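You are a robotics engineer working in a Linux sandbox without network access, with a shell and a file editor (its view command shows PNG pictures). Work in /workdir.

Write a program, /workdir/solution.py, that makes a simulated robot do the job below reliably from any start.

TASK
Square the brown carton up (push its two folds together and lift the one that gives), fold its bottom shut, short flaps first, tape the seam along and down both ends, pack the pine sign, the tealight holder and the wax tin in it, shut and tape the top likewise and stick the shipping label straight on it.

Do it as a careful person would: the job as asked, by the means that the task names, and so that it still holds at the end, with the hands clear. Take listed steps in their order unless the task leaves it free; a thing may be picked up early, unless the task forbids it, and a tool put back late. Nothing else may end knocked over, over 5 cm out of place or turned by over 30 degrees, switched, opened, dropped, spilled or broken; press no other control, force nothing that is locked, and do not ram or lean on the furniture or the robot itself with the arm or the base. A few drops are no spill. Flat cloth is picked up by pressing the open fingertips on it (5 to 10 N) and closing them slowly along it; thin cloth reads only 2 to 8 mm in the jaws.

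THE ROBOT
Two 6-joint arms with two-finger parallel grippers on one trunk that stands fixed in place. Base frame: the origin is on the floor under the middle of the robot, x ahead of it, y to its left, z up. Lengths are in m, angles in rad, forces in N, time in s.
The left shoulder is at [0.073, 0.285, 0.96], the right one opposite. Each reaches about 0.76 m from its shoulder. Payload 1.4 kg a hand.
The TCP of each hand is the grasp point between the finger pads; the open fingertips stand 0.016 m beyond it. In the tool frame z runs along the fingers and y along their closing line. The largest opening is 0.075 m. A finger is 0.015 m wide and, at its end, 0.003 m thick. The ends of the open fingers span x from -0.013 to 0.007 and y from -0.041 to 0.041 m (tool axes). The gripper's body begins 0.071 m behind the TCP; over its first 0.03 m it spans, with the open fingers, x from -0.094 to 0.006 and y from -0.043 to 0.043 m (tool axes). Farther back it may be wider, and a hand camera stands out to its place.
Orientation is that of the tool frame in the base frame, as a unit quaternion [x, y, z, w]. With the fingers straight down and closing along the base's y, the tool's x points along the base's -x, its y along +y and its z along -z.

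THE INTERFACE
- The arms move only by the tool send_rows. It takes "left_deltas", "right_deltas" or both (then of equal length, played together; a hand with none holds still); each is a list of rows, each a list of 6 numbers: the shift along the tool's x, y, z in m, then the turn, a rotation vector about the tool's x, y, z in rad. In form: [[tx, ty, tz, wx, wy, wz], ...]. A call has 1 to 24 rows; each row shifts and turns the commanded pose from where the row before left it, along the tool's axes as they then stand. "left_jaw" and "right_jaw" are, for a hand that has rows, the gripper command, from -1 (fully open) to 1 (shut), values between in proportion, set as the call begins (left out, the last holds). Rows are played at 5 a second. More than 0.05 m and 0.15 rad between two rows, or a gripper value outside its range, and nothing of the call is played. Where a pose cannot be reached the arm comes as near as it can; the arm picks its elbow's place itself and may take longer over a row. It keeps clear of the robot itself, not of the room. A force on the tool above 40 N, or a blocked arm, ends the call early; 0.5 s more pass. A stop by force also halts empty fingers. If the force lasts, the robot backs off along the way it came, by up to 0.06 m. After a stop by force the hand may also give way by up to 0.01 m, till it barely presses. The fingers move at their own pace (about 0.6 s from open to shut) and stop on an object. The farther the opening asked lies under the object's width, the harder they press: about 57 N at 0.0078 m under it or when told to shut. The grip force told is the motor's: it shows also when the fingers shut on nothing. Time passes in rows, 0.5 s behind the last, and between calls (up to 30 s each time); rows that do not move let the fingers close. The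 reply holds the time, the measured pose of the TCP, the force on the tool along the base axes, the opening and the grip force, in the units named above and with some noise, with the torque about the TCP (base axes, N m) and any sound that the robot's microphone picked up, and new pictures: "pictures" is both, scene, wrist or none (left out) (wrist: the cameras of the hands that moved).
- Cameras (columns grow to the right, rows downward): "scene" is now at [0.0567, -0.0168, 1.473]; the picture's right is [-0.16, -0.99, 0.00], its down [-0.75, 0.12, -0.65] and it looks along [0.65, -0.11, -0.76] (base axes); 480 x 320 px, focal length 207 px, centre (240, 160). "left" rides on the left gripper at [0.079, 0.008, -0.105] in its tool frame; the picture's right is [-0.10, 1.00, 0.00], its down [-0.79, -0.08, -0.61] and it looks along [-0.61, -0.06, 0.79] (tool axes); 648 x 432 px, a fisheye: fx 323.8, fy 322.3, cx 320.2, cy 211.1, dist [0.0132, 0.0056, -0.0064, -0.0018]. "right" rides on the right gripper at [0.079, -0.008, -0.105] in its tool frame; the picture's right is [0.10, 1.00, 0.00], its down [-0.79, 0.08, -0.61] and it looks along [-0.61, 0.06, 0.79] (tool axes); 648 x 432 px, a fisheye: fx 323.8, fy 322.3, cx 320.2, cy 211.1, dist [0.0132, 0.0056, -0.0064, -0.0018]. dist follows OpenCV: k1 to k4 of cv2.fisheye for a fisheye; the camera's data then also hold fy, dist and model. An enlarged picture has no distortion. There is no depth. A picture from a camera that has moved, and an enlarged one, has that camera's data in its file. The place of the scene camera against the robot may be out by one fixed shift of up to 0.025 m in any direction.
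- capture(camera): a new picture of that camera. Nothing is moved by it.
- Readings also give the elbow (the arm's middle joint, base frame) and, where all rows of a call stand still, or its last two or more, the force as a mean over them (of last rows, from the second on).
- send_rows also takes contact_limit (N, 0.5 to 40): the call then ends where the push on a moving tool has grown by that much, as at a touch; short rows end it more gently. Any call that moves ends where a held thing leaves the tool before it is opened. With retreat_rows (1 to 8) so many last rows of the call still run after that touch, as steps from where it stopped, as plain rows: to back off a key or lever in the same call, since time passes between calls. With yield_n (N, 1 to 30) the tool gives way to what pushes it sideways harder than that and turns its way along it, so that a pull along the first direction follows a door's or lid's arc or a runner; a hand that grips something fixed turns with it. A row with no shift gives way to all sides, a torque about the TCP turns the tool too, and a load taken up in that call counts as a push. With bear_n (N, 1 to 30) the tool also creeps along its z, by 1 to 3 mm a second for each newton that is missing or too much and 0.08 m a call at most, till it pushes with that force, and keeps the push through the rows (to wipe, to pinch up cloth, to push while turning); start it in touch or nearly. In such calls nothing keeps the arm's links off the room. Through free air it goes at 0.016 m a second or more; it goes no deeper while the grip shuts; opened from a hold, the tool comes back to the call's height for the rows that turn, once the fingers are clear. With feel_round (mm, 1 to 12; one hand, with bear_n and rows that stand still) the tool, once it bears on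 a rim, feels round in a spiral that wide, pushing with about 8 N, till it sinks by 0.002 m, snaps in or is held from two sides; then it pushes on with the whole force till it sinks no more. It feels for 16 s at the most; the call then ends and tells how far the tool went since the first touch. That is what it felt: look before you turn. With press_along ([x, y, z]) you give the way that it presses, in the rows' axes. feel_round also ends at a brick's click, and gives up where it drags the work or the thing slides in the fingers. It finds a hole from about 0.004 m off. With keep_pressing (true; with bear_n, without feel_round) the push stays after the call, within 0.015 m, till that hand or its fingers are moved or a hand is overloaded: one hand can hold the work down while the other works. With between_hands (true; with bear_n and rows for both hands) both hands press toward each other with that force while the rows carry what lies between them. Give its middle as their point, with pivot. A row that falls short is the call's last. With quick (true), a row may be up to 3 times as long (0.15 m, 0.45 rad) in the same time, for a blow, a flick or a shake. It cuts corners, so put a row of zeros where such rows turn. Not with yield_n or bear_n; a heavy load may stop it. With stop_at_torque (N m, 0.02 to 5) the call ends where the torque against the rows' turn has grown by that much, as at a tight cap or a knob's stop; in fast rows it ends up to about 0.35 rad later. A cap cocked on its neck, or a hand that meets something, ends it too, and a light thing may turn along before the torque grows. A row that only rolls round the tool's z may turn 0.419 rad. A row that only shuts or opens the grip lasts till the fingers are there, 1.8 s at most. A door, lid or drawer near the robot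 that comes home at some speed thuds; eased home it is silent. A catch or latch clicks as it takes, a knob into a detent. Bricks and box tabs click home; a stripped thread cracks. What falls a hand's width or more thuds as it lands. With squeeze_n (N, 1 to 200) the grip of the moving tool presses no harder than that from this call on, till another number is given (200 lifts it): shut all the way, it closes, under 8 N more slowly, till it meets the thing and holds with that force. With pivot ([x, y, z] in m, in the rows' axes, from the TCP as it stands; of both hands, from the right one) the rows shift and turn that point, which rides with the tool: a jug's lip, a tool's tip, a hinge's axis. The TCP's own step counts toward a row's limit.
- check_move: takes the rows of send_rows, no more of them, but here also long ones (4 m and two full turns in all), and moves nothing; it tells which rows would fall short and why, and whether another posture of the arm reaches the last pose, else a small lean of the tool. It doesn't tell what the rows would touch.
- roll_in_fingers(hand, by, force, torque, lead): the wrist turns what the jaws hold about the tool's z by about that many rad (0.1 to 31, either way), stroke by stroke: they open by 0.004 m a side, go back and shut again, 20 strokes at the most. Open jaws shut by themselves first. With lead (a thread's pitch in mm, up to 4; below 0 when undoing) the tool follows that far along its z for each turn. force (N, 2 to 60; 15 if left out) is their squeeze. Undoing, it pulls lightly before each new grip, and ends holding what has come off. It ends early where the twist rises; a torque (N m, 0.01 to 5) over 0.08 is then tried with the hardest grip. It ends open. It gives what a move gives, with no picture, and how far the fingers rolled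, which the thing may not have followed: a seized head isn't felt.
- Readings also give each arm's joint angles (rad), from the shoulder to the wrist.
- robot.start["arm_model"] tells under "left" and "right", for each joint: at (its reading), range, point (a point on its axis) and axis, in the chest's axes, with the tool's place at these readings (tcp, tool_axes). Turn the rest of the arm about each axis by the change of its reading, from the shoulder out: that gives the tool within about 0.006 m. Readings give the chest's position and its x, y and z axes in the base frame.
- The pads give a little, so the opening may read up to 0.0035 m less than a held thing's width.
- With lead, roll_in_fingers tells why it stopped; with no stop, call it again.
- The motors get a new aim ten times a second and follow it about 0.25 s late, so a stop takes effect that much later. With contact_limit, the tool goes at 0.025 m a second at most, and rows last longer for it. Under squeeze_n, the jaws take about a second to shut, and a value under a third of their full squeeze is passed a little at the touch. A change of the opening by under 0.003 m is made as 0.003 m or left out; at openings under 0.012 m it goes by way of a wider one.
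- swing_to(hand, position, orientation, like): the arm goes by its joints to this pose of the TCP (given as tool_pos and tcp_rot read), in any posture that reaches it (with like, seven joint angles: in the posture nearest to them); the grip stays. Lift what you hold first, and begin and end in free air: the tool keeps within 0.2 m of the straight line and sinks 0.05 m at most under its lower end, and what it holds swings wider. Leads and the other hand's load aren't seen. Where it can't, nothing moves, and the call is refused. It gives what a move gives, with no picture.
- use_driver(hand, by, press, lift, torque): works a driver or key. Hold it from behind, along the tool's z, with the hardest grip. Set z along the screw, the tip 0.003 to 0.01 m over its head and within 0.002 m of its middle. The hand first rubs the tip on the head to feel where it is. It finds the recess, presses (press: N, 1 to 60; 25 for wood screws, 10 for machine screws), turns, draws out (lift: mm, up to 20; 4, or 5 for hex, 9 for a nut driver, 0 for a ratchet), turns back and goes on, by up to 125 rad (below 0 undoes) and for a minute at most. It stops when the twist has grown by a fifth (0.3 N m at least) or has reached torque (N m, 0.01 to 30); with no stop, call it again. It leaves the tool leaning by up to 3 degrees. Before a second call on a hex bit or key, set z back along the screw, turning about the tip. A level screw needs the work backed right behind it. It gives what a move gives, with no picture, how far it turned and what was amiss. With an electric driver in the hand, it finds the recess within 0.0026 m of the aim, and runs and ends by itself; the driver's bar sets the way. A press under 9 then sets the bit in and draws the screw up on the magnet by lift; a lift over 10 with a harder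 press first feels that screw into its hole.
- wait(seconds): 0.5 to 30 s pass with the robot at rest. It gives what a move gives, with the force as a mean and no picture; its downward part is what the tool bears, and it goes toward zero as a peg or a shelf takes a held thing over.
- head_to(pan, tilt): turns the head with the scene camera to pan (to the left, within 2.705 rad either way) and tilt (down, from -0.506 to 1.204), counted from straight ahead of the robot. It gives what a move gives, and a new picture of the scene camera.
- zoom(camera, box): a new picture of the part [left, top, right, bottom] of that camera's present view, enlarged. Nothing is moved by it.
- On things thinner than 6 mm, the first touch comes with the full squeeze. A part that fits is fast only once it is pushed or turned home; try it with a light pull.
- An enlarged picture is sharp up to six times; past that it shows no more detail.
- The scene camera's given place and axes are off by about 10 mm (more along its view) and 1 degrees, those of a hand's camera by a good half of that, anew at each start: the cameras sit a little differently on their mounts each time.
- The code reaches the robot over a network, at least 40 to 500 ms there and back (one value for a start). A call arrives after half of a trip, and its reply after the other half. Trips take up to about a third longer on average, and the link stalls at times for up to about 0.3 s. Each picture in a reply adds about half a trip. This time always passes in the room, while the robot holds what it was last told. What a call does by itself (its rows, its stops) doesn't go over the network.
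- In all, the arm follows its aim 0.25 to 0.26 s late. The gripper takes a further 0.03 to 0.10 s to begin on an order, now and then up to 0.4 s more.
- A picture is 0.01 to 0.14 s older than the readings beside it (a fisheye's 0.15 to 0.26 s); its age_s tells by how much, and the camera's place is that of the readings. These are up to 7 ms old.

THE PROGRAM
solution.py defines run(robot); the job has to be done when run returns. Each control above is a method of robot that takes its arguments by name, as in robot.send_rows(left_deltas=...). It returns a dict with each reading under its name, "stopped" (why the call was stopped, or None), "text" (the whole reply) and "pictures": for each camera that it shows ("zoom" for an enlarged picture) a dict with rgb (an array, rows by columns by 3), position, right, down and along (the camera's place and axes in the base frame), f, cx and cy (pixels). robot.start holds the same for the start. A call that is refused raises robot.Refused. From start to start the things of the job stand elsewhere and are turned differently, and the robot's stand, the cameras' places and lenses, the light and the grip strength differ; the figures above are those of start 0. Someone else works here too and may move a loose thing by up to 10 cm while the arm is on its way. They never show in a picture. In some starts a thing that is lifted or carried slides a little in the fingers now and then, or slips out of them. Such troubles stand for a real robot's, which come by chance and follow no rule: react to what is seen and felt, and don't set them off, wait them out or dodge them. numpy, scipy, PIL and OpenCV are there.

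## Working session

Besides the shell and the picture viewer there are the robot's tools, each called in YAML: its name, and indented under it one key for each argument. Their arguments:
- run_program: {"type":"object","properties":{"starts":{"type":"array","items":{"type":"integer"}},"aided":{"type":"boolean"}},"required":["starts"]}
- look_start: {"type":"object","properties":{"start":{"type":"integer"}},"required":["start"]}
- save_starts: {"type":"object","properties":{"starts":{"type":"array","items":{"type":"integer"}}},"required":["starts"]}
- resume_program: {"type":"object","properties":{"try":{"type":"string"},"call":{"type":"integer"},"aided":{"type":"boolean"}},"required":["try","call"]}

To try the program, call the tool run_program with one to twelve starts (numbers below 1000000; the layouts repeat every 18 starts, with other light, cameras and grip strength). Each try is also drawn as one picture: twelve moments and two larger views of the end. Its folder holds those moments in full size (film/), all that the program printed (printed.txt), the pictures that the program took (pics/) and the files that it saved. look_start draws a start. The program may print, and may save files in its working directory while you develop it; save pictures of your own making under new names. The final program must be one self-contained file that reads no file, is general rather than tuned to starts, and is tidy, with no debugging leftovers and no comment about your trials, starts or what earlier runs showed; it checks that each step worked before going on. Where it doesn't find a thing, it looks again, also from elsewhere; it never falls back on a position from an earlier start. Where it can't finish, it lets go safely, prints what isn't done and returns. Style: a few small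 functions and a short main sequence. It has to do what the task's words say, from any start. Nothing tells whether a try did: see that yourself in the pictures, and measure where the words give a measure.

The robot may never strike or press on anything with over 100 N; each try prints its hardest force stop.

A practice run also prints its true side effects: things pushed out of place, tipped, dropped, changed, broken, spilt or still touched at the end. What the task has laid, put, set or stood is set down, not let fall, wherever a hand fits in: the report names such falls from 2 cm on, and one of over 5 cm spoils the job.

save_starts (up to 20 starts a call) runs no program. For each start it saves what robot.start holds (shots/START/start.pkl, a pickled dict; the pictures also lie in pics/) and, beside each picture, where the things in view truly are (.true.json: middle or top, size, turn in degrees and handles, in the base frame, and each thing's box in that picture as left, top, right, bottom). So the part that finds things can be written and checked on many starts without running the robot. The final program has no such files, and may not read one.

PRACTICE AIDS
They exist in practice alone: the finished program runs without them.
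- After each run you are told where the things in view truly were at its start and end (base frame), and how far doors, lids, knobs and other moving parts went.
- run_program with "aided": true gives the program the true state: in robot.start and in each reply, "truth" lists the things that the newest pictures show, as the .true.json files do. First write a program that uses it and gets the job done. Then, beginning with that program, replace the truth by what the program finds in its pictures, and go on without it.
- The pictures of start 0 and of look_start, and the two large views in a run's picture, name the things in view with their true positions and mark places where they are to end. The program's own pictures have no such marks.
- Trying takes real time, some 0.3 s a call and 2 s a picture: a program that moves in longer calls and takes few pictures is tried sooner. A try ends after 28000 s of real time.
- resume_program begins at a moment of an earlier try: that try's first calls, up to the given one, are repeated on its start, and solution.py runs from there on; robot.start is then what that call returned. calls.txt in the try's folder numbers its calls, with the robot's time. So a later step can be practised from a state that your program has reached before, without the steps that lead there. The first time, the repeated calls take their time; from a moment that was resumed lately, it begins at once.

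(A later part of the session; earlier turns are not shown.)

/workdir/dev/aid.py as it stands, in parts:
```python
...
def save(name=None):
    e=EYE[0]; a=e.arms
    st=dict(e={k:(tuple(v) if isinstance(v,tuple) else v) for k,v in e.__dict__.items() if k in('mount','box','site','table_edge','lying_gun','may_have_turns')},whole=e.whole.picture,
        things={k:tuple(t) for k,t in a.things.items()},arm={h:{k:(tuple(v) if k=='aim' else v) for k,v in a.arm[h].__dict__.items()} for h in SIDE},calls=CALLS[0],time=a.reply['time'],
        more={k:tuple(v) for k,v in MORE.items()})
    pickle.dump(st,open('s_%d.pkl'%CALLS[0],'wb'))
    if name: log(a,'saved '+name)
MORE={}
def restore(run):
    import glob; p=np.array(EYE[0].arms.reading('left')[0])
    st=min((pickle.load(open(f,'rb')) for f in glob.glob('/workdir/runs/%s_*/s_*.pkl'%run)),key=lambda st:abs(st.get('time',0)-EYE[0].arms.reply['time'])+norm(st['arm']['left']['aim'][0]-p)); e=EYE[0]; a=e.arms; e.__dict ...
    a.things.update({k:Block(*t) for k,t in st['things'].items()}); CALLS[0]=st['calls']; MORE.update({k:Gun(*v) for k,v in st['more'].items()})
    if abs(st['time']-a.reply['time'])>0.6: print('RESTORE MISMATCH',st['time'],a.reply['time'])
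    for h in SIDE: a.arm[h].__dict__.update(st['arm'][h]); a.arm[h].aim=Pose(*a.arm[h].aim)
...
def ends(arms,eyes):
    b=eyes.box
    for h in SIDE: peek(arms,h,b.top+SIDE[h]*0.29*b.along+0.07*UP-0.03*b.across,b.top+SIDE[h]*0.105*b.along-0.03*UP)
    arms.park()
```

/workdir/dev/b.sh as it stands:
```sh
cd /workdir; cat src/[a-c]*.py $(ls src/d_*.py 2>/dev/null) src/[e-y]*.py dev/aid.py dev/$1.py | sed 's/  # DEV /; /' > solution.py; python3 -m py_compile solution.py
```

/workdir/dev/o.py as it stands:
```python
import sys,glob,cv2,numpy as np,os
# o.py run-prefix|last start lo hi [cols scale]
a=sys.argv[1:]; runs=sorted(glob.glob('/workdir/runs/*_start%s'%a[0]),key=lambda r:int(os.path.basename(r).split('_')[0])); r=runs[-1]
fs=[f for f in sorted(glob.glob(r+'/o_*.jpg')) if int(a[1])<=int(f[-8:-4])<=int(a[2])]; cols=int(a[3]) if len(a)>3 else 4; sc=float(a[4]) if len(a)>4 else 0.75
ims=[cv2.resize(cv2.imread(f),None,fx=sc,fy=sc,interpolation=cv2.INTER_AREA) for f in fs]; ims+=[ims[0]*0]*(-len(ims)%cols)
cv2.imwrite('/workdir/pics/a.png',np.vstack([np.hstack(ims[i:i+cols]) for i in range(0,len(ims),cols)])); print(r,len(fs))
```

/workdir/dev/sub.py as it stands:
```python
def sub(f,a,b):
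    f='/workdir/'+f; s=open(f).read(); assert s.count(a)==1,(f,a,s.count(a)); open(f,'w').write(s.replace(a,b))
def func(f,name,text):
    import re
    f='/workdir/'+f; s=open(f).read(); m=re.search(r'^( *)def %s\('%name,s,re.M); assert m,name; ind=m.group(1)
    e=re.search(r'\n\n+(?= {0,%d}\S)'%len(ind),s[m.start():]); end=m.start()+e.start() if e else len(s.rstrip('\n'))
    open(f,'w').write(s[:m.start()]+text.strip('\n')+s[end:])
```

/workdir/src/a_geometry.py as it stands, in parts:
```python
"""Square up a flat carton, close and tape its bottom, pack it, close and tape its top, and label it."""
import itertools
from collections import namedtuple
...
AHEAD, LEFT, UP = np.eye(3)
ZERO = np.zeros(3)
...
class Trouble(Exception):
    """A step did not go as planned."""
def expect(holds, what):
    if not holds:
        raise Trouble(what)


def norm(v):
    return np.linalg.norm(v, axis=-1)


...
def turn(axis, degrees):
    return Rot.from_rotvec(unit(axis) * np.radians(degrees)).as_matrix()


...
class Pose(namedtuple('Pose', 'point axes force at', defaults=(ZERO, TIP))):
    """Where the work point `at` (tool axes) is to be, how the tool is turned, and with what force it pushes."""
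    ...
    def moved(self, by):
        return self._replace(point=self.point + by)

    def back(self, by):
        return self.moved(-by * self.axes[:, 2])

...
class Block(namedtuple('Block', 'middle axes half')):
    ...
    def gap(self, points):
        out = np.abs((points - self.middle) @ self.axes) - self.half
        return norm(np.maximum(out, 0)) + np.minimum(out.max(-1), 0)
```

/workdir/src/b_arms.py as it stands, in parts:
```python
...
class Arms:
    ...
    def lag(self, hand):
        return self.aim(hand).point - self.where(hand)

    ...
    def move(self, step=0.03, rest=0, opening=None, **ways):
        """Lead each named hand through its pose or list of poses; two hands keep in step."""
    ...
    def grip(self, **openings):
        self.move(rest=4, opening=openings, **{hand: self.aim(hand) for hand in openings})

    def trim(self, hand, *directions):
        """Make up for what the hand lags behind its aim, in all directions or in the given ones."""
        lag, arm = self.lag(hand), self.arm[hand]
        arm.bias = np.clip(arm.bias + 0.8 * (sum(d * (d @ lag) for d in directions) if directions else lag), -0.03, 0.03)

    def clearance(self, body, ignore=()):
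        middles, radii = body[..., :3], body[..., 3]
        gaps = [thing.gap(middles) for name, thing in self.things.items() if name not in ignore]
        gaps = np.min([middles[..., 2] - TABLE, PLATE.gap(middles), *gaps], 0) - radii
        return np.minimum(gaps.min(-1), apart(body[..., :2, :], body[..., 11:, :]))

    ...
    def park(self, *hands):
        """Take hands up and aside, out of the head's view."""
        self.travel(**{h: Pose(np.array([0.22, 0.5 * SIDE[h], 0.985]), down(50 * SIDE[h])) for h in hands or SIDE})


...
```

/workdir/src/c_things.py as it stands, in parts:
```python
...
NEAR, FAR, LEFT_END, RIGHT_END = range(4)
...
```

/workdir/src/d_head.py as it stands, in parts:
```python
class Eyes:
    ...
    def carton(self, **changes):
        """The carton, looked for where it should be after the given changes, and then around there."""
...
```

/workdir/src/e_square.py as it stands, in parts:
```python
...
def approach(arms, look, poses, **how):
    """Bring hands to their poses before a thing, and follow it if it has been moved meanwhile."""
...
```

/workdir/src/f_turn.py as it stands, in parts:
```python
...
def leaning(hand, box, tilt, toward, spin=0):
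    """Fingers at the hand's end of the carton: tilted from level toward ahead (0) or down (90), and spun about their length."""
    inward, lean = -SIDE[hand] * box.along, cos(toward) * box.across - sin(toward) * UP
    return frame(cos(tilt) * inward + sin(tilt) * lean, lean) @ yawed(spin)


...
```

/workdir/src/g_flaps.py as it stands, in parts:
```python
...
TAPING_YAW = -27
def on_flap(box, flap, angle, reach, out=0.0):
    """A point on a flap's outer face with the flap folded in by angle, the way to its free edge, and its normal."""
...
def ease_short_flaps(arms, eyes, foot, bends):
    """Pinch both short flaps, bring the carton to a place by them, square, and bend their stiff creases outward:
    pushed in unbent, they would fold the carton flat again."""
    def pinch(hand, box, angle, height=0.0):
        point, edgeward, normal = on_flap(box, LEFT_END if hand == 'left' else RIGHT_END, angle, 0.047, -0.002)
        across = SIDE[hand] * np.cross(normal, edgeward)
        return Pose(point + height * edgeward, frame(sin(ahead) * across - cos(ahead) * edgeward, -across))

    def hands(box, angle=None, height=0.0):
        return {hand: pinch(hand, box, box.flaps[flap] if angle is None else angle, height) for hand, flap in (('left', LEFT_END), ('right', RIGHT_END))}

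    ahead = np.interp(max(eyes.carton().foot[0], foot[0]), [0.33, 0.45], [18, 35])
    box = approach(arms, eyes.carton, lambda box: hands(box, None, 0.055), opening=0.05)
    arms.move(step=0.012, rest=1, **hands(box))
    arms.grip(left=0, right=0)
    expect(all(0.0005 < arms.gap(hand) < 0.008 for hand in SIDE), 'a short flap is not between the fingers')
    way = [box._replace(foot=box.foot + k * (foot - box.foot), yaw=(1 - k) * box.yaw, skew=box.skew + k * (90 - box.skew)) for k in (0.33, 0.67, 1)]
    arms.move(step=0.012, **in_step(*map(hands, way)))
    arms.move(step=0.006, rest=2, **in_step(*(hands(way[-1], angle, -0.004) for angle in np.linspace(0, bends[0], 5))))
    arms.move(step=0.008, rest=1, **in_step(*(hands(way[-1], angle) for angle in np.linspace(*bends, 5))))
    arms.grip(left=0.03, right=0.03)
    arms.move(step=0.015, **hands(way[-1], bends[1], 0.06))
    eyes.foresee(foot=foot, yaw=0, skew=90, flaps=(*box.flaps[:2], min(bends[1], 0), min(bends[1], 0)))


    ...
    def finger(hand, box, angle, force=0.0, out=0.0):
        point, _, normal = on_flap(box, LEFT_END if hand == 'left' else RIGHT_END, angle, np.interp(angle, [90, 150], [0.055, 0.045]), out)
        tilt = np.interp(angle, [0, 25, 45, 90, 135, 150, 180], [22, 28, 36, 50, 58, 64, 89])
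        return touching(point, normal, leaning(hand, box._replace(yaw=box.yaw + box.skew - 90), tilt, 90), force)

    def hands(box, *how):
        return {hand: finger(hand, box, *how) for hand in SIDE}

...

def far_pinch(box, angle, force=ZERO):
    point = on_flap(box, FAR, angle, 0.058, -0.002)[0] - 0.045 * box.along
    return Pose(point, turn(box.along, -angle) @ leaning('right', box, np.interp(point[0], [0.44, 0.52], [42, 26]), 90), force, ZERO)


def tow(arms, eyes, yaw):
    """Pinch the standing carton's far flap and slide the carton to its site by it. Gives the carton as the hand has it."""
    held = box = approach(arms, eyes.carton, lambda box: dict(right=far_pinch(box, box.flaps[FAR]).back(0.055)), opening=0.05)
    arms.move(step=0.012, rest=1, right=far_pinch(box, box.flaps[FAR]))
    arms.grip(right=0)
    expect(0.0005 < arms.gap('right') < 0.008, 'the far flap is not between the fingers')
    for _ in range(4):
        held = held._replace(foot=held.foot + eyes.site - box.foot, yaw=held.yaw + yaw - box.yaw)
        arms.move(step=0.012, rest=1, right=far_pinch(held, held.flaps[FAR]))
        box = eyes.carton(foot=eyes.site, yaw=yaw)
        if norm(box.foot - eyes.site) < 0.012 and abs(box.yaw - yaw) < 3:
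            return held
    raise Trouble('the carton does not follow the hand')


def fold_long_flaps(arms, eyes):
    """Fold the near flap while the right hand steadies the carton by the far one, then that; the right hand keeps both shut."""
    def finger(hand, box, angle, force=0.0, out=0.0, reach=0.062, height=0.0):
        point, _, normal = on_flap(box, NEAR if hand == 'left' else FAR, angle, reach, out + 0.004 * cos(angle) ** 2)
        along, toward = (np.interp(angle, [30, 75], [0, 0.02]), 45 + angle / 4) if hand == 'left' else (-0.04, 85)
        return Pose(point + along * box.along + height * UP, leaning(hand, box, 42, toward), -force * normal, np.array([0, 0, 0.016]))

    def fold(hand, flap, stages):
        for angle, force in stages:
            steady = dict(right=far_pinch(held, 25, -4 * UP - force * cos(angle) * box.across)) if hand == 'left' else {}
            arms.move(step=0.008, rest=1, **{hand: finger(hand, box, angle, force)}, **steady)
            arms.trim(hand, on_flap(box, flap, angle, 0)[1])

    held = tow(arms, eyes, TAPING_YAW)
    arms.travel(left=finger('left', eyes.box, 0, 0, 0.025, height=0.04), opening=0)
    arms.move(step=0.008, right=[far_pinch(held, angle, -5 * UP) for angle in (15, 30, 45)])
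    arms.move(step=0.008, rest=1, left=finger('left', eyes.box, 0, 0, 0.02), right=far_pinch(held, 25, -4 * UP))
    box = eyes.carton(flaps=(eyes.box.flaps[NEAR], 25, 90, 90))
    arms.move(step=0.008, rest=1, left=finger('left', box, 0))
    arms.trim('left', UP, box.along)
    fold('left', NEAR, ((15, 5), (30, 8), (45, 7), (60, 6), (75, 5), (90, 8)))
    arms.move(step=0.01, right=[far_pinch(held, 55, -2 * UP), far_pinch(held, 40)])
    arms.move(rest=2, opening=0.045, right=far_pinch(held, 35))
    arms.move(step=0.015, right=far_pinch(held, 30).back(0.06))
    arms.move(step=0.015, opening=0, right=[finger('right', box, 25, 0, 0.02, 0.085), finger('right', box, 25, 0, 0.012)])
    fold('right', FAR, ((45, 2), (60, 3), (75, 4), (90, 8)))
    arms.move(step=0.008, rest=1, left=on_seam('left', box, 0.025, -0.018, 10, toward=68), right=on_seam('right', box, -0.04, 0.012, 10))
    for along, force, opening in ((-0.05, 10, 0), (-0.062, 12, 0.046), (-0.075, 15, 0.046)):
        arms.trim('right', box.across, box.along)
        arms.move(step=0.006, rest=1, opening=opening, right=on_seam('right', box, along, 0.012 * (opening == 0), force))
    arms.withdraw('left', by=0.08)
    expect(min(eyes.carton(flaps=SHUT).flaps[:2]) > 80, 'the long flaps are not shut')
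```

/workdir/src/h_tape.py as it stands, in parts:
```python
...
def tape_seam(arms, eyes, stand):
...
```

View /workdir/pics/a.png

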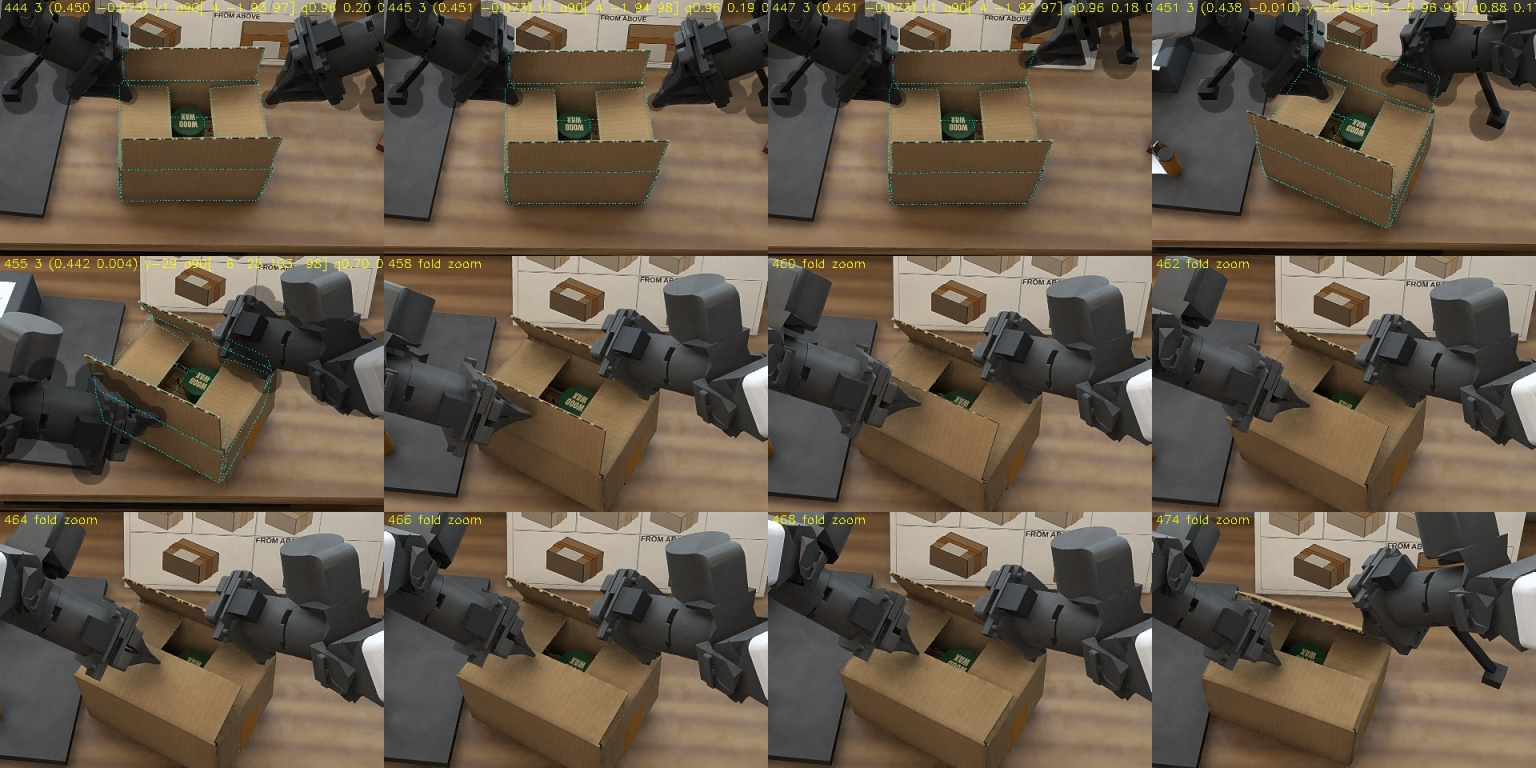

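```bash
cd /workdir && cat > dev/m3.py <<'E'
TRACE={'fold_long_flaps','tow'}; SHOW='zoom'; FORCES=True; SPLIT=1
def main(arms,eyes):
    restore('122')
    fold_long_flaps(arms,eyes)
E
sh dev/b.sh m3
```

```text
(no output)
```

resume_program:
  try: "122_start4"
  call: 444
  aided: true

```text
start 4: the program ran to its end; ended at 881 s after 41 calls; force stops 0; side effects: order carton back top is still touched; picture: runs/123_start4/film.png
truly, at the start (base frame, m): pine sign middle [0.517, -0.491, 0.764], turned -33.0 degrees; brown carton inside top [0.453, -0.12, 0.818], turned -94.0 degrees; tealight holder middle [0.49, -0.618, 0.775], turned -39.0 degrees; wax tin middle [0.409, -0.562, 0.769], turned -35.0 degrees; shipping label middle [0.588, 0.34, 0.83], turned -95.0 degrees; brown carton left bottom flap middle [0.415, -0.087, 0.748], turned to 0.0 degrees (shut 90.0, open 0.0); brown carton front bottom flap middle [0.409, -0.117, 0.742], turned to 0.0 degrees (shut 90.0, open 0.0); brown carton left wall middle [0.499, -0.093, 0.748], turned to 2.0 degrees (shut 90.0, open 0.0); brown carton back bottom flap middle [0.399, -0.266, 0.751], turned to 0.0 degrees (shut 90.0, open 0.0); red work board middle [0.477, -0.548, 0.747], turned -35.0 degrees; brown carton right bottom flap middle [0.4, -0.297, 0.744], turned to -0.0 degrees (shut 90.0, open 0.0); brown carton left top flap middle [0.584, -0.099, 0.748], turned to 0.0 degrees (shut 90.0, open 0.0); brown carton back wall middle [0.487, -0.272, 0.751], turned to 178.0 degrees (shut 90.0, open 0.0); red tape gun middle [0.504, 0.207, 0.784], turned -5.0 degrees; black work board middle [0.516, 0.274, 0.747], turned -95.0 degrees
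truly, at the end (base frame, m): brown carton middle [0.538, -0.01, 0.792], turned -108.0 degrees; pine sign middle [0.496, 0.003, 0.757], turned 70.0 degrees; wax tin middle [0.5, 0.003, 0.78], turned 69.0 degrees; shipping label middle [0.588, 0.34, 0.83], turned -95.0 degrees; brown carton back top flap middle [0.429, 0.027, 0.844], turned to 88.7 degrees (shut 90.0, open 0.0); brown carton left top flap middle [0.487, 0.08, 0.838], turned to 91.5 degrees (shut 90.0, open 0.0); brown carton right top flap middle [0.444, -0.051, 0.834], turned to 97.1 degrees (shut 90.0, open 0.0); brown carton back wall middle [0.392, 0.039, 0.792], turned to 89.8 degrees (shut 90.0, open 0.0); brown carton front top flap middle [0.523, -0.005, 0.878], turned to 23.4 degrees (shut 90.0, open 0.0); brown carton left wall middle [0.499, 0.116, 0.792], turned to 90.2 degrees (shut 90.0, open 0.0); brown carton right wall middle [0.431, -0.087, 0.792], turned to 90.2 degrees (shut 90.0, open 0.0); brown carton left bottom flap middle [0.487, 0.08, 0.745], turned to 89.7 degrees (shut 90.0, open 0.0); brown carton right bottom flap middle [0.444, -0.051, 0.745], turned to 89.7 degrees (shut 90.0, open 0.0); black work board middle [0.516, 0.274, 0.747], turned -95.0 degrees; carton leaflet middle [0.745, -0.124, 0.873], turned -92.0 degrees; label feeder middle [0.614, 0.337, 0.792], turned -95.0 degrees
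truly, parts that move: brown carton left bottom flap turns from 90 (shut) to 0 (open) degrees: 0 at the start, 0 to 89.8 on the way, 89.7 at the end; brown carton front bottom flap turns from 90 (shut) to 0 (open) degrees: 0 at the start, 0 to 0 on the way, 0 at the end; brown carton left wall turns from 90 (shut) to 0 (open) degrees: 2 at the start, 2 to 90.3 on the way, 90.2 at the end; brown carton back bottom flap turns from 90 (shut) to 0 (open) degrees: 0 at the start, 0 to 90 on the way, 90 at the end; brown carton right bottom flap turns from 90 (shut) to 0 (open) degrees: -0 at the start, -0 to 89.8 on the way, 89.7 at the end; brown carton left top flap turns from 90 (shut) to 0 (open) degrees: 0 at the start, -27.2 to 169.1 on the way, 91.5 at the end; brown carton back wall turns from 90 (shut) to 0 (open) degrees: 178 at the start, 89.7 to 178 on the way, 89.8 at the end; brown carton right top flap turns from 90 (shut) to 0 (open) degrees: -27.1 at the start, -27.1 to 172 on the way, 97.1 at the end
 820 #444 > fold_long_flaps
 820 #444 > tow
 820 #445 BOX 3 (0.451 -0.073) y1 a90[ 4 -1 93 98]
 826 #447 BOX 3 (0.450 -0.073) y1 a90[ 1 -1 93 98]
 829 #449  .tow R(2 -1 13)F(13 -3 0) T 3 (0.448 -0.071) y2 a90[ 1  0 92 98]
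 834 #452  .tow R(5 -6 5)F(8 0 -1) T 3 (0.429 -0.010) y-25 a90[ 1 -2 91 98] OFF 0 -5 0.007
 834 #453 BOX 3 (0.438 -0.010) y-24 a90[ 3 -6 94 92] TRUE 3 (0.429 -0.010) y-25 a90[ 1 -2 91 98] OFF 0 -5
 842 #456  .fold_ R(8 -7 4)F(5 1 4) T 3 (0.425 -0.006) y-29 a90[ 1 12 91 98] OFF 0 -6 0.009
 844 #458  .fold_ R(8 -10 1)F(3 -1 5) T 3 (0.423 -0.001) y-31 a90[ 1 27 91 98] OFF 0 -7 0.010
 846 #460  .fold_ R(7 -15 2)F(-1 -1 7) T 3 (0.425 0.008) y-35 a90[ 1 42 91 98] OFF 0 -6 0.008
 849 #462  .fold_ L(1 0 1)F(-1 -1 4) R(3 -11 3)F(-4 0 -1) T 3 (0.431 0.001) y-31 a90[ 1 25 91 98] OFF 0 -6 0.009
 849 #463 BOX 3 (0.441 0.005) y-29 a90[  6  24 103  97] TRUE 3 (0.431 0.001) y-31 a90[ 1 25 91 98] OFF 0 -6
 852 #465  .fold_ L(2 4 -4)F(-7 -1 0) T 3 (0.430 0.001) y-31 a90[ 2 25 91 98] OFF 0 -6 0.009
 865 #473  .fold_ R(7 -6 6)F(-1 -3 6) T 3 (0.427 0.002) y-34 a90[90 52 92 98] OFF 0 -3 0.003
 867 #475  .fold_ R(4 -5 7)F(0 1 -8) T 3 (0.429 0.002) y-33 a90[90 38 92 97] OFF 0 -3 0.003
 869 #477  .fold_ R(1 -3 4)F(-2 0 -4) T 3 (0.429 0.001) y-33 a90[90 24 92 97]
 871 #479  .fold_ R(0 -4 1)F(6 4 -1) T 3 (0.429 0.001) y-33 a90[90 24 92 97]
 873 #481  .fold_ R(2 14 9)F(-10 -6 -2) T 3 (0.453 0.014) y-25 a90[90 16 93 97] OFF 0 -3 0.003
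 875 #483  .fold_ R(-1 12 -3)F(-1 -4 8) T 3 (0.462 0.015) y-20 a90[90 23 93 97]
 878 #484 TROUBLE the arm was stopped: stopped in row 6 (right hand): the held thing left the tool; the commanded pose is now the measured one
```

```bash
cd /workdir && python3 dev/o.py 4 448 999 5 0.64
```

```text
/workdir/runs/123_start4 15
```

View /workdir/pics/a.png

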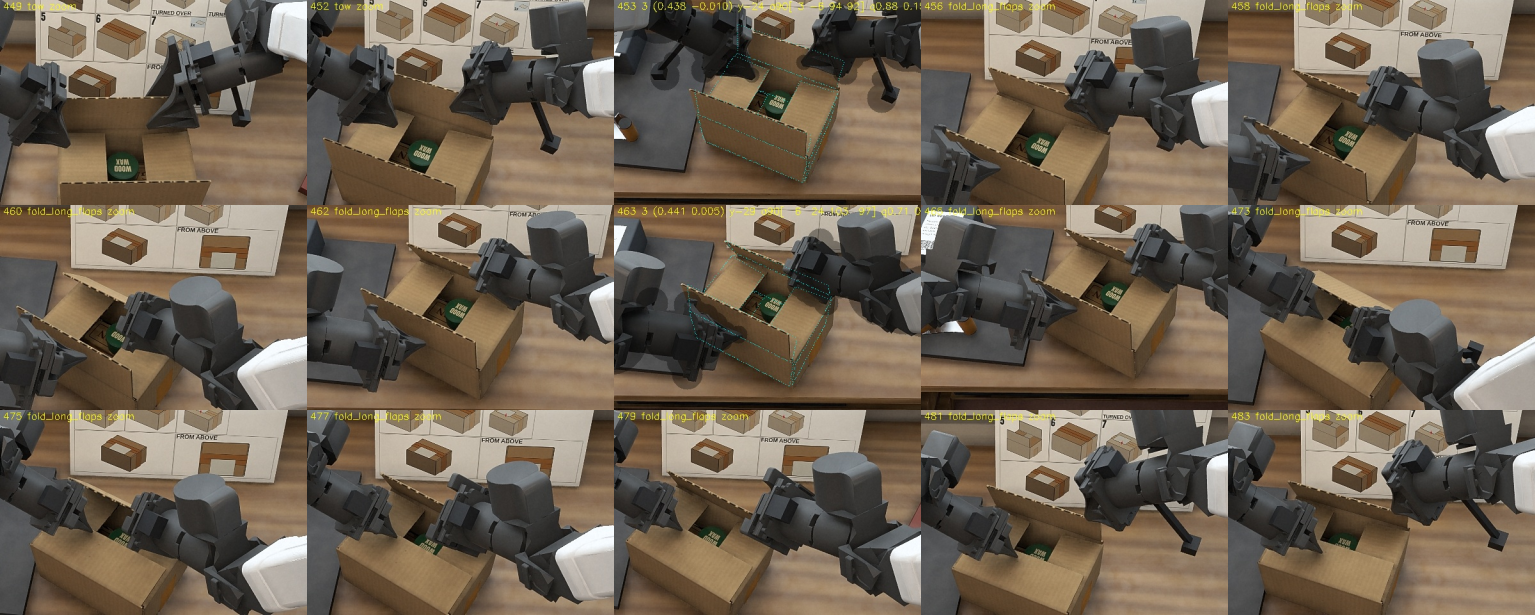

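```bash
cd /workdir && python3 - <<'E'
exec(open('/workdir/dev/sub.py').read())
sub('src/b_arms.py','''    def clearance(self''','''    def reach(self, step=0.012, **poses):
        """Move hands through free air to their poses, and make up for what they fall short."""
        self.move(step=step, rest=1, **poses)
        for _ in range(2):
            if max(norm(self.lag(hand)) for hand in poses) < 0.005:
                return
            for hand in poses:
                self.trim(hand)
            self.move(rest=2, **poses)

    def clearance(self''')
sub('src/g_flaps.py','''    arms.move(step=0.012, rest=1, right=far_pinch(box, box.flaps[FAR]))
''','''    arms.reach(right=far_pinch(box, box.flaps[FAR]))
''')
sub('src/g_flaps.py','''        arms.move(step=0.012, rest=1, right=far_pinch(held, held.flaps[FAR]))''','''        arms.move(step=0.012, rest=1, right=far_pinch(held, held.flaps[FAR], -2 * UP))''')
sub('src/g_flaps.py','''    arms.move(step=0.012, rest=1, **hands(box))
''','''    arms.reach(**hands(box))
''')
sub('src/g_flaps.py','''    arms.move(rest=2, opening=0.045, right=far_pinch(held, 35))
    arms.move(step=0.015, right=far_pinch(held, 30).back(0.06))
    arms.move(step=0.015, opening=0, right=[finger('right', box, 25, 0, 0.02, 0.085), finger('right', box, 25, 0, 0.012)])
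''','''    arms.move(rest=2, opening=0.045, right=far_pinch(held, 30))
    arms.move(step=0.015, right=far_pinch(held, 25).moved(0.05 * on_flap(held, FAR, 25, 0)[1]))
    box = eyes.carton(flaps=(90, 25, 90, 90))
    arms.move(step=0.012, opening=0, right=[finger('right', box, 25, 0, *how) for how in ((0.02, 0.105), (0.02, 0.08), (0.012,))])
''')
open('dev/m3.py','w').write('''TRACE={'roll','fold','tack'}; SHOW='zoom'; FORCES=False
def main(arms,eyes):
    restore('122')
    fold_long_flaps(arms,eyes); tape_seam(arms,eyes,MORE['stand']); arms.park(); eyes.carton(); save('h'); ends(arms,eyes)
''')
E
sh dev/b.sh m3
```

```text
(no output)
```

resume_program:
  try: "122_start4"
  call: 444
  aided: true

```text
start 4: the program ran to its end; ended at 949 s after 74 calls; force stops 0; side effects: tape gun is still touched; picture: runs/124_start4/film.png
truly, at the start (base frame, m): pine sign middle [0.517, -0.491, 0.764], turned -33.0 degrees; brown carton inside top [0.453, -0.12, 0.818], turned -94.0 degrees; tealight holder middle [0.49, -0.618, 0.775], turned -39.0 degrees; wax tin middle [0.409, -0.562, 0.769], turned -35.0 degrees; shipping label middle [0.588, 0.34, 0.83], turned -95.0 degrees; brown carton left bottom flap middle [0.415, -0.087, 0.748], turned to 0.0 degrees (shut 90.0, open 0.0); brown carton front bottom flap middle [0.409, -0.117, 0.742], turned to 0.0 degrees (shut 90.0, open 0.0); brown carton left wall middle [0.499, -0.093, 0.748], turned to 2.0 degrees (shut 90.0, open 0.0); brown carton back bottom flap middle [0.399, -0.266, 0.751], turned to 0.0 degrees (shut 90.0, open 0.0); red work board middle [0.477, -0.548, 0.747], turned -35.0 degrees; brown carton right bottom flap middle [0.4, -0.297, 0.744], turned to -0.0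 degrees (shut 90.0, open 0.0); brown carton left top flap middle [0.584, -0.099, 0.748], turned to 0.0 degrees (shut 90.0, open 0.0); brown carton back wall middle [0.487, -0.272, 0.751], turned to 178.0 degrees (shut 90.0, open 0.0); red tape gun middle [0.504, 0.207, 0.784], turned -5.0 degrees; black work board middle [0.516, 0.274, 0.747], turned -95.0 degrees
truly, at the end (base frame, m): brown carton middle [0.477, -0.05, 0.792], turned -137.0 degrees; brown carton inside top [0.425, 0.006, 0.748], turned -137.0 degrees; shipping label middle [0.588, 0.34, 0.83], turned -95.0 degrees; brown carton front top flap middle [0.451, -0.022, 0.843], turned to 90.4 degrees (shut 90.0, open 0.0); red tape gun middle [0.494, 0.068, 1.123], turned -128.0 degrees; brown carton right top flap middle [0.375, -0.04, 0.835], turned to 96.9 degrees (shut 90.0, open 0.0); brown carton back top flap middle [0.4, 0.036, 0.843], turned to 90.3 degrees (shut 90.0, open 0.0); brown carton right wall middle [0.347, -0.065, 0.792], turned to 90.3 degrees (shut 90.0, open 0.0); brown carton left top flap middle [0.476, 0.054, 0.838], turned to 91.9 degrees (shut 90.0, open 0.0); brown carton back wall middle [0.374, 0.064, 0.792], turned to 89.7 degrees (shut 90.0, open 0.0); brown carton left wall middle [0.504, 0.079, 0.792], turned to 90.3 degrees (shut 90.0, open 0.0); brown carton left bottom flap middle [0.476, 0.053, 0.745], turned to 89.7 degrees (shut 90.0, open 0.0); carton leaflet middle [0.745, -0.124, 0.873], turned -92.0 degrees; black work board middle [0.516, 0.274, 0.747], turned -95.0 degrees
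truly, parts that move: brown carton left bottom flap turns from 90 (shut) to 0 (open) degrees: 0 at the start, 0 to 89.8 on the way, 89.7 at the end; brown carton front bottom flap turns from 90 (shut) to 0 (open) degrees: 0 at the start, 0 to 0 on the way, 0 at the end; brown carton left wall turns from 90 (shut) to 0 (open) degrees: 2 at the start, 2 to 90.3 on the way, 90.3 at the end; brown carton back bottom flap turns from 90 (shut) to 0 (open) degrees: 0 at the start, 0 to 0 on the way, 0 at the end; brown carton right bottom flap turns from 90 (shut) to 0 (open) degrees: -0 at the start, -0 to 89.8 on the way, 89.7 at the end; brown carton left top flap turns from 90 (shut) to 0 (open) degrees: 0 at the start, 0 to 95.7 on the way, 91.9 at the end; brown carton back wall turns from 90 (shut) to 0 (open) degrees: 178 at the start, 89.7 to 178 on the way, 89.7 at the end; brown carton right top flap turns from 90 (shut) to 0 (open) degrees: 97.6 at the start, 96.9 to 97.6 on the way, 96.9 at the end
29 -0.008) y-29 a90[ 1 -3 91 98] OFF 2 -6
 850 #459 BOX 3 (0.446 -0.007) y-34 a90[ 4 24 80 96] TRUE 3 (0.439 -0.001) y-36 a90[ 1 24 91 98] OFF 0 -7 Q 0.75 0.12 0.57
 850 #460 BOX 3 (0.447 -0.005) y-34 a90[ 3 24 85 72] TRUE 3 (0.439 -0.001) y-36 a90[ 1 23 91 98] OFF 0 -7
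 856 #463  .fold L(6 -1 2) R(4 -7 -11) T 3 (0.441 -0.004) y-36 a90[12 24 91 98] OFF 0 -7 0.012
 858 #465  .fold L(-1 -3 0) R(3 -5 -11) T 3 (0.444 -0.006) y-37 a90[32 24 91 98] OFF 0 -8 0.011
 860 #467  .fold L(6 0 0) R(3 -4 -11) T 3 (0.443 -0.006) y-37 a90[48 24 91 98] OFF 0 -7 0.011
 862 #469  .fold L(11 3 -3) R(3 -4 -12) T 3 (0.443 -0.006) y-37 a90[63 24 91 98] OFF 0 -7 0.011
 864 #471  .fold L(11 7 -7) R(2 -3 -12) T 3 (0.443 -0.006) y-37 a90[78 23 91 97] OFF 0 -7 0.011
 866 #473  .fold L(-10 4 -8) R(1 -1 -12) T 3 (0.443 -0.006) y-37 a90[90 23 92 97] OFF 0 -7 0.011
 873 #477 BOX 3 (0.442 -0.006) y-39 a90[87 21 95 93]
 879 #480  .fold R(-3 6 -14) T 3 (0.439 -0.004) y-39 a90[90 30 92 97]
 881 #482  .fold R(-8 7 -18) T 3 (0.439 -0.004) y-39 a90[90 38 92 97]
 883 #484  .fold R(-12 8 -23) T 3 (0.439 -0.004) y-39 a90[90 47 92 97]
 885 #486  .fold R(0 8 -9) T 3 (0.439 -0.004) y-39 a90[90 79 92 97]
     #490 REACH left [0.452 0.049 0.883] [-0.3  0.7  1.4  1.1 -0.9  2.1] [-0.03]
 895 #492 BOX 3 (0.438 -0.003) y-42 a90[88 91 90 90] TRUE 3 (0.435 -0.001) y-42 a90[90 91 96 97]
 895 #492 > tape_seam
 895 #492 > pick_gun
     #493 REACH left [0.465 0.101 0.941] [-0.2  0.7  1.2  1.4 -0.8  2.1] [-0.06]
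 913 #501 BOX 3 (0.437 -0.003) y-42 a90[84 92 90 93]
 921 #504 held gun off [ -6. -19.   7.] [-5.  3.  1.] true [-1. -9.  5.]
 921 #504 > tack
 923 #506  .tack L(-3 0 -2) T 3 (0.434 -0.001) y-42 a90[90 91 96 97] G(-2 12 27) rot(-2 -1 1) apart 8
 926 #508  .tack L(-9 -9 -2) T 3 (0.434 -0.001) y-42 a90[90 91 96 97] G(-3 26 12) rot(-2 -2 2) apart 10
     #509 heard: rip, rip
 929 #510  .tack L(11 1 3) T 3 (0.434 -0.001) y-42 a90[91 91 96 97] G(-10 60 9) rot(-2 -2 1) apart 52
     #511 heard: snap
 933 #512  .tack L(-2 4 -10) T 3 (0.434 -0.001) y-42 a90[90 91 96 97] G(-1 82 125) rot(-3 -1 -1) apart 114
 936 #514 BOX 3 (0.428 0.005) y-48 a90[86 92 85 93] TRUE 3 (0.426 0.007) y-47 a90[90 90 92 97]
     #514 REACH right [ 0.435 -0.063  0.877] [0.2 0.5 2.1 0.1 0.9 2.1] [-0.05]
     #516 REACH right [ 0.435 -0.063  0.87 ] [0.2 0.5 2.1 0.1 0.9 2.1] [-0.05]
     #517 right hand  row 1 (row 1: joint 6 at its end (1 is at the shoulder); short by 0.01 m and 0.017 rad)
 946 #517 TROUBLE the arm was stopped: out of reach
```

```bash
cd /workdir && python3 - <<'E'
exec(open('/workdir/dev/sub.py').read())
s=open('src/g_flaps.py').read()
s=s[:s.index('def far_pinch')]+'''def tow(arms, eyes, yaw):
    """Pinch the standing carton's far flap and slide the carton to its site by it. Gives the hand's pose by the flap's angle."""
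    def pinch(box, angle, force=ZERO, lift=0.0):
        point = on_flap(box, FAR, angle, 0.058 + lift, -0.002)[0] - 0.045 * box.along
        return Pose(point, turn(box.along, -angle) @ leaning('right', box, tilt, 90), force, ZERO)

    tilt = np.interp(max(eyes.box.foot[0], eyes.site[0]), [0.37, 0.45], [42, 28])
    held = box = approach(arms, eyes.carton, lambda box: dict(right=pinch(box, box.flaps[FAR], lift=0.045)), opening=0.05)
    arms.reach(right=pinch(box, box.flaps[FAR]))
    arms.grip(right=0)
    expect(0.0005 < arms.gap('right') < 0.008, 'the far flap is not between the fingers')
    for _ in range(4):
        held = held._replace(foot=held.foot + eyes.site - box.foot, yaw=held.yaw + yaw - box.yaw)
        arms.move(step=0.012, rest=1, right=pinch(held, held.flaps[FAR], -2 * UP))
        box = eyes.carton(foot=eyes.site, yaw=yaw)
        if norm(box.foot - eyes.site) < 0.012 and abs(box.yaw - yaw) < 3:
            return functools.partial(pinch, held)
    raise Trouble('the carton does not follow the hand')


'''+s[s.index('def fold_long_flaps'):]
s=s.replace("held = tow(arms, eyes, TAPING_YAW)","pinch = tow(arms, eyes, TAPING_YAW)").replace("far_pinch(held, 25).moved(0.05 * on_flap(held, FAR, 25, 0)[1])","pinch(25, lift=0.05)").replace("far_pinch(held, ","pinch(")
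s=s.replace("((45, 2), (60, 3), (75, 4), (90, 8))","((45, 4), (60, 5), (75, 6), (90, 8))")
open('src/g_flaps.py','w').write(s)
sub('src/a_geometry.py','import itertools','import functools\nimport itertools')
E
sh dev/b.sh m3
```

```text
(no output)
```

resume_program:
  try: "122_start4"
  call: 444
  aided: true

```text
start 4: the program ran to its end; ended at 1038 s after 121 calls; force stops 0; side effects: none; picture: runs/125_start4/film.png
truly, at the start (base frame, m): pine sign middle [0.517, -0.491, 0.764], turned -33.0 degrees; brown carton inside top [0.453, -0.12, 0.818], turned -94.0 degrees; tealight holder middle [0.49, -0.618, 0.775], turned -39.0 degrees; wax tin middle [0.409, -0.562, 0.769], turned -35.0 degrees; shipping label middle [0.588, 0.34, 0.83], turned -95.0 degrees; brown carton left bottom flap middle [0.415, -0.087, 0.748], turned to 0.0 degrees (shut 90.0, open 0.0); brown carton front bottom flap middle [0.409, -0.117, 0.742], turned to 0.0 degrees (shut 90.0, open 0.0); brown carton left wall middle [0.499, -0.093, 0.748], turned to 2.0 degrees (shut 90.0, open 0.0); brown carton back bottom flap middle [0.399, -0.266, 0.751], turned to 0.0 degrees (shut 90.0, open 0.0); red work board middle [0.477, -0.548, 0.747], turned -35.0 degrees; brown carton right bottom flap middle [0.4, -0.297, 0.744], turned to -0.0 degrees (shut 90.0, open 0.0); brown carton left top flap middle [0.584, -0.099, 0.748], turned to 0.0 degrees (shut 90.0, open 0.0); brown carton back wall middle [0.487, -0.272, 0.751], turned to 178.0 degrees (shut 90.0, open 0.0); red tape gun middle [0.504, 0.207, 0.784], turned -5.0 degrees; black work board middle [0.516, 0.274, 0.747], turned -95.0 degrees
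truly, at the end (base frame, m): brown carton middle [0.485, -0.042, 0.792], turned -130.0 degrees; brown carton inside top [0.426, 0.008, 0.748], turned -130.0 degrees; shipping label middle [0.588, 0.34, 0.83], turned -95.0 degrees; red tape gun middle [0.43, 0.402, 0.784], turned -80.0 degrees; red work board middle [0.477, -0.548, 0.747], turned -35.0 degrees; black work board middle [0.516, 0.274, 0.747], turned -95.0 degrees
truly, parts that move: brown carton left bottom flap turns from 90 (shut) to 0 (open) degrees: 0 at the start, 0 to 89.8 on the way, 89.7 at the end; brown carton front bottom flap turns from 90 (shut) to 0 (open) degrees: 0 at the start, 0 to 0 on the way, 0 at the end; brown carton left wall turns from 90 (shut) to 0 (open) degrees: 2 at the start, 2 to 90.3 on the way, 90.2 at the end; brown carton back bottom flap turns from 90 (shut) to 0 (open) degrees: 0 at the start, 0 to 0 on the way, 0 at the end; brown carton right bottom flap turns from 90 (shut) to 0 (open) degrees: -0 at the start, -0 to 89.8 on the way, 89.7 at the end; brown carton left top flap turns from 90 (shut) to 0 (open) degrees: 0 at the start, 0 to 98.3 on the way, 92.3 at the end; brown carton back wall turns from 90 (shut) to 0 (open) degrees: 178 at the start, 89.7 to 178 on the way, 89.8 at the end; brown carton right top flap turns from 90 (shut) to 0 (open) degrees: 97.6 at the start, 97.4 to 97.6 on the way, 97.4 at the end
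8 -0.007) y-29 a90[91 91 97 98] G(-4 57 9) rot(-2 -2 1) apart 62
     #507 heard: snap
 928 #508  .tack L(-4 3 -6) T 3 (0.438 -0.007) y-29 a90[91 91 97 98] G(3 81 123) rot(-3 -1 -1) apart 125
 932 #510 BOX 3 (0.441 -0.009) y-29 a90[87 91 81 86] TRUE 3 (0.438 -0.007) y-29 a90[91 91 96 98]
 946 #515 held gun off [ 5.  2. -1.] [ 2. -2. -1.] true [ 6.  5. -3.]
 946 #515 > run_strip
 949 #517  .roll L(0 -2 -3) T 3 (0.439 -0.007) y-29 a90[91 91 95 98] G(1 -137 -55) rot(-1 -2 -2) apart 45
 952 #519  .roll L(5 3 11) T 3 (0.439 -0.007) y-29 a90[91 91 95 97] G(-6 -122 -66) rot(-1 -2 0) apart 37
     #520 heard: rip
 954 #521  .roll L(3 -4 13) T 3 (0.440 -0.007) y-29 a90[91 91 94 97] G(-6 -120 -67) rot(-2 -2 0) apart 36
     #522 heard: snap, rip
 957 #523  .roll L(0 -2 14) T 3 (0.440 -0.007) y-30 a90[90 91 94 97] G(0 -119 -40) rot(-2 -2 -4) apart 33
     #524 heard: rip
 959 #525  .roll L(-2 -2 14) T 3 (0.440 -0.007) y-30 a90[90 91 94 97] G(2 -119 -20) rot(-2 -2 -3) apart 34
 961 #527  .roll L(-8 -5 0) T 3 (0.440 -0.006) y-30 a90[90 90 93 97] G(3 -106 7) rot(-1 -2 0) apart 31
 964 #529  .roll L(1 2 -4) T 3 (0.440 -0.006) y-30 a90[90 90 93 97] G(-3 -96 13) rot(-1 -2 0) apart 36
     #530 heard: rip
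 966 #531  .roll L(5 9 2) T 3 (0.440 -0.006) y-30 a90[90 90 93 97] G(-1 -92 9) rot(-2 -2 0) apart 37
     #532 heard: rip
 968 #533  .roll L(-1 -8 4) T 3 (0.440 -0.006) y-30 a90[90 90 93 97] G(-5 -20 9) rot(-2 -2 1) apart 27
     #534 heard: rip
 971 #535  .roll L(0 -2 6) T 3 (0.440 -0.006) y-30 a90[90 90 93 97] G(-4 34 9) rot(-2 -2 1) apart 59
     #536 heard: rip
 974 #537  .roll L(2 3 7) T 3 (0.440 -0.006) y-30 a90[90 90 93 97] G(-4 83 10) rot(-3 -2 1) apart 105
     #539 heard: rip
 981 #540  .roll L(-5 -1 -1) T 3 (0.426 0.006) y-40 a90[90 90 93 97] G(-1 114 17) rot(-3 -1 1) apart 136
 984 #542  .roll L(-4 -1 -3) T 3 (0.426 0.006) y-40 a90[90 90 93 97] G(-2 127 -3) rot(-3 -1 1) apart 148
 986 #544  .roll L(54 26 -39) T 3 (0.426 0.006) y-40 a90[90 90 92 97] G(-41 77 11) rot(-3 0 2) apart 109
 989 #546  .roll L(58 51 -58) T 3 (0.426 0.006) y-40 a90[90 90 92 97] G(-34 52 11) rot(-4 0 2) apart 86
     #547 heard: snap, rip
 992 #548  .roll L(7 112 -60) T 3 (0.426 0.007) y-40 a90[90 90 92 97] G(44 19 11) rot(-4 -1 0) apart 44
     #549 heard: snap
 996 #550  .roll L(2 2 37) T 3 (0.426 0.007) y-40 a90[90 90 92 97] G(-7 171 24) rot(-2 -1 1) apart 163
 999 #551 > put_gun
1018 #559 BOX 3 (0.429 0.006) y-40 a90[90 90 90 90] ?
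1018 #559 saved h
peek no room -0.006751321287780702
```

```bash
cd /workdir && head -32 runs/125_start4/printed.txt | cut -c1-130; python3 dev/o.py 4 519 999 5 0.64
```

```text
 820 #444 > fold_long_flaps
 820 #444 > tow
 820 #445 BOX 3 (0.450 -0.073) y1 a90[ 4 -1 93 97]
 835 #452 BOX 3 (0.441 -0.015) y-26 a90[ 0 -3 95 95]
 846 #456 BOX 3 (0.443 -0.010) y-29 a90[ 3 26 95 93]
 851 #459  .fold L(0 2 -2) R(4 -3 8) T 3 (0.439 -0.007) y-29 a90[13 25 91 98]
 853 #461  .fold L(-10 1 -3) R(5 -3 8) T 3 (0.438 -0.007) y-29 a90[35 25 91 98]
 855 #463  .fold L(-4 -2 5) R(4 -3 7) T 3 (0.438 -0.007) y-29 a90[50 25 91 98]
 857 #465  .fold L(-2 -1 5) R(4 -2 7) T 3 (0.438 -0.007) y-29 a90[65 25 91 98]
 859 #467  .fold L(-2 0 3) R(3 -1 7) T 3 (0.438 -0.007) y-29 a90[79 25 91 98]
 862 #469  .fold L(1 0 1) R(2 0 7) T 3 (0.438 -0.007) y-29 a90[90 25 92 98]
 868 #473 BOX 3 (0.442 -0.009) y-29 a90[87 21 95 93]
 874 #476  .fold R(-3 4 8) T 3 (0.438 -0.007) y-29 a90[90 42 92 98]
 876 #478  .fold R(-6 6 2) T 3 (0.438 -0.007) y-29 a90[90 53 92 98]
 878 #480  .fold R(8 -2 2) T 3 (0.438 -0.007) y-29 a90[90 76 92 98]
 880 #482  .fold R(7 -1 2) T 3 (0.438 -0.007) y-29 a90[91 91 95 98]
 890 #488 BOX 3 (0.441 -0.009) y-29 a90[87 92 90 88] TRUE 3 (0.438 -0.007) y-29 a90[91 91 98 98]
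 890 #488 > tape_seam
 890 #488 > pick_gun
 908 #497 BOX 3 (0.441 -0.009) y-29 a90[87 92 90 86] TRUE 3 (0.438 -0.007) y-29 a90[91 91 97 98]
 916 #500 held gun off [ -6. -16.   5.] [-5.  2.  0.] true [-2. -8.  2.]
 916 #500 > tack
 918 #502  .tack L(1 1 -2) T 3 (0.438 -0.007) y-29 a90[91 91 97 98] G(-1 8 28) rot(-2 -1 1) apart 14
     #503 heard: rip
 921 #504  .tack L(3 -1 2) T 3 (0.438 -0.007) y-29 a90[91 91 97 98] G(0 9 9) rot(-2 -2 0) apart 10
     #505 heard: rip
 924 #506  .tack L(9 5 4) T 3 (0.438 -0.007) y-29 a90[91 91 97 98] G(-4 57 9) rot(-2 -2 1) apart 62
     #507 heard: snap
 928 #508  .tack L(-4 3 -6) T 3 (0.438 -0.007) y-29 a90[91 91 97 98] G(3 81 123) rot(-3 -1 -1) apart 125
 932 #510 BOX 3 (0.441 -0.009) y-29 a90[87 91 81 86] TRUE 3 (0.438 -0.007) y-29 a90[91 91 96 98]
 946 #515 held gun off [ 5.  2. -1.] [ 2. -2. -1.] true [ 6.  5. -3.]
 946 #515 > run_strip
/workdir/runs/125_start4 18
```

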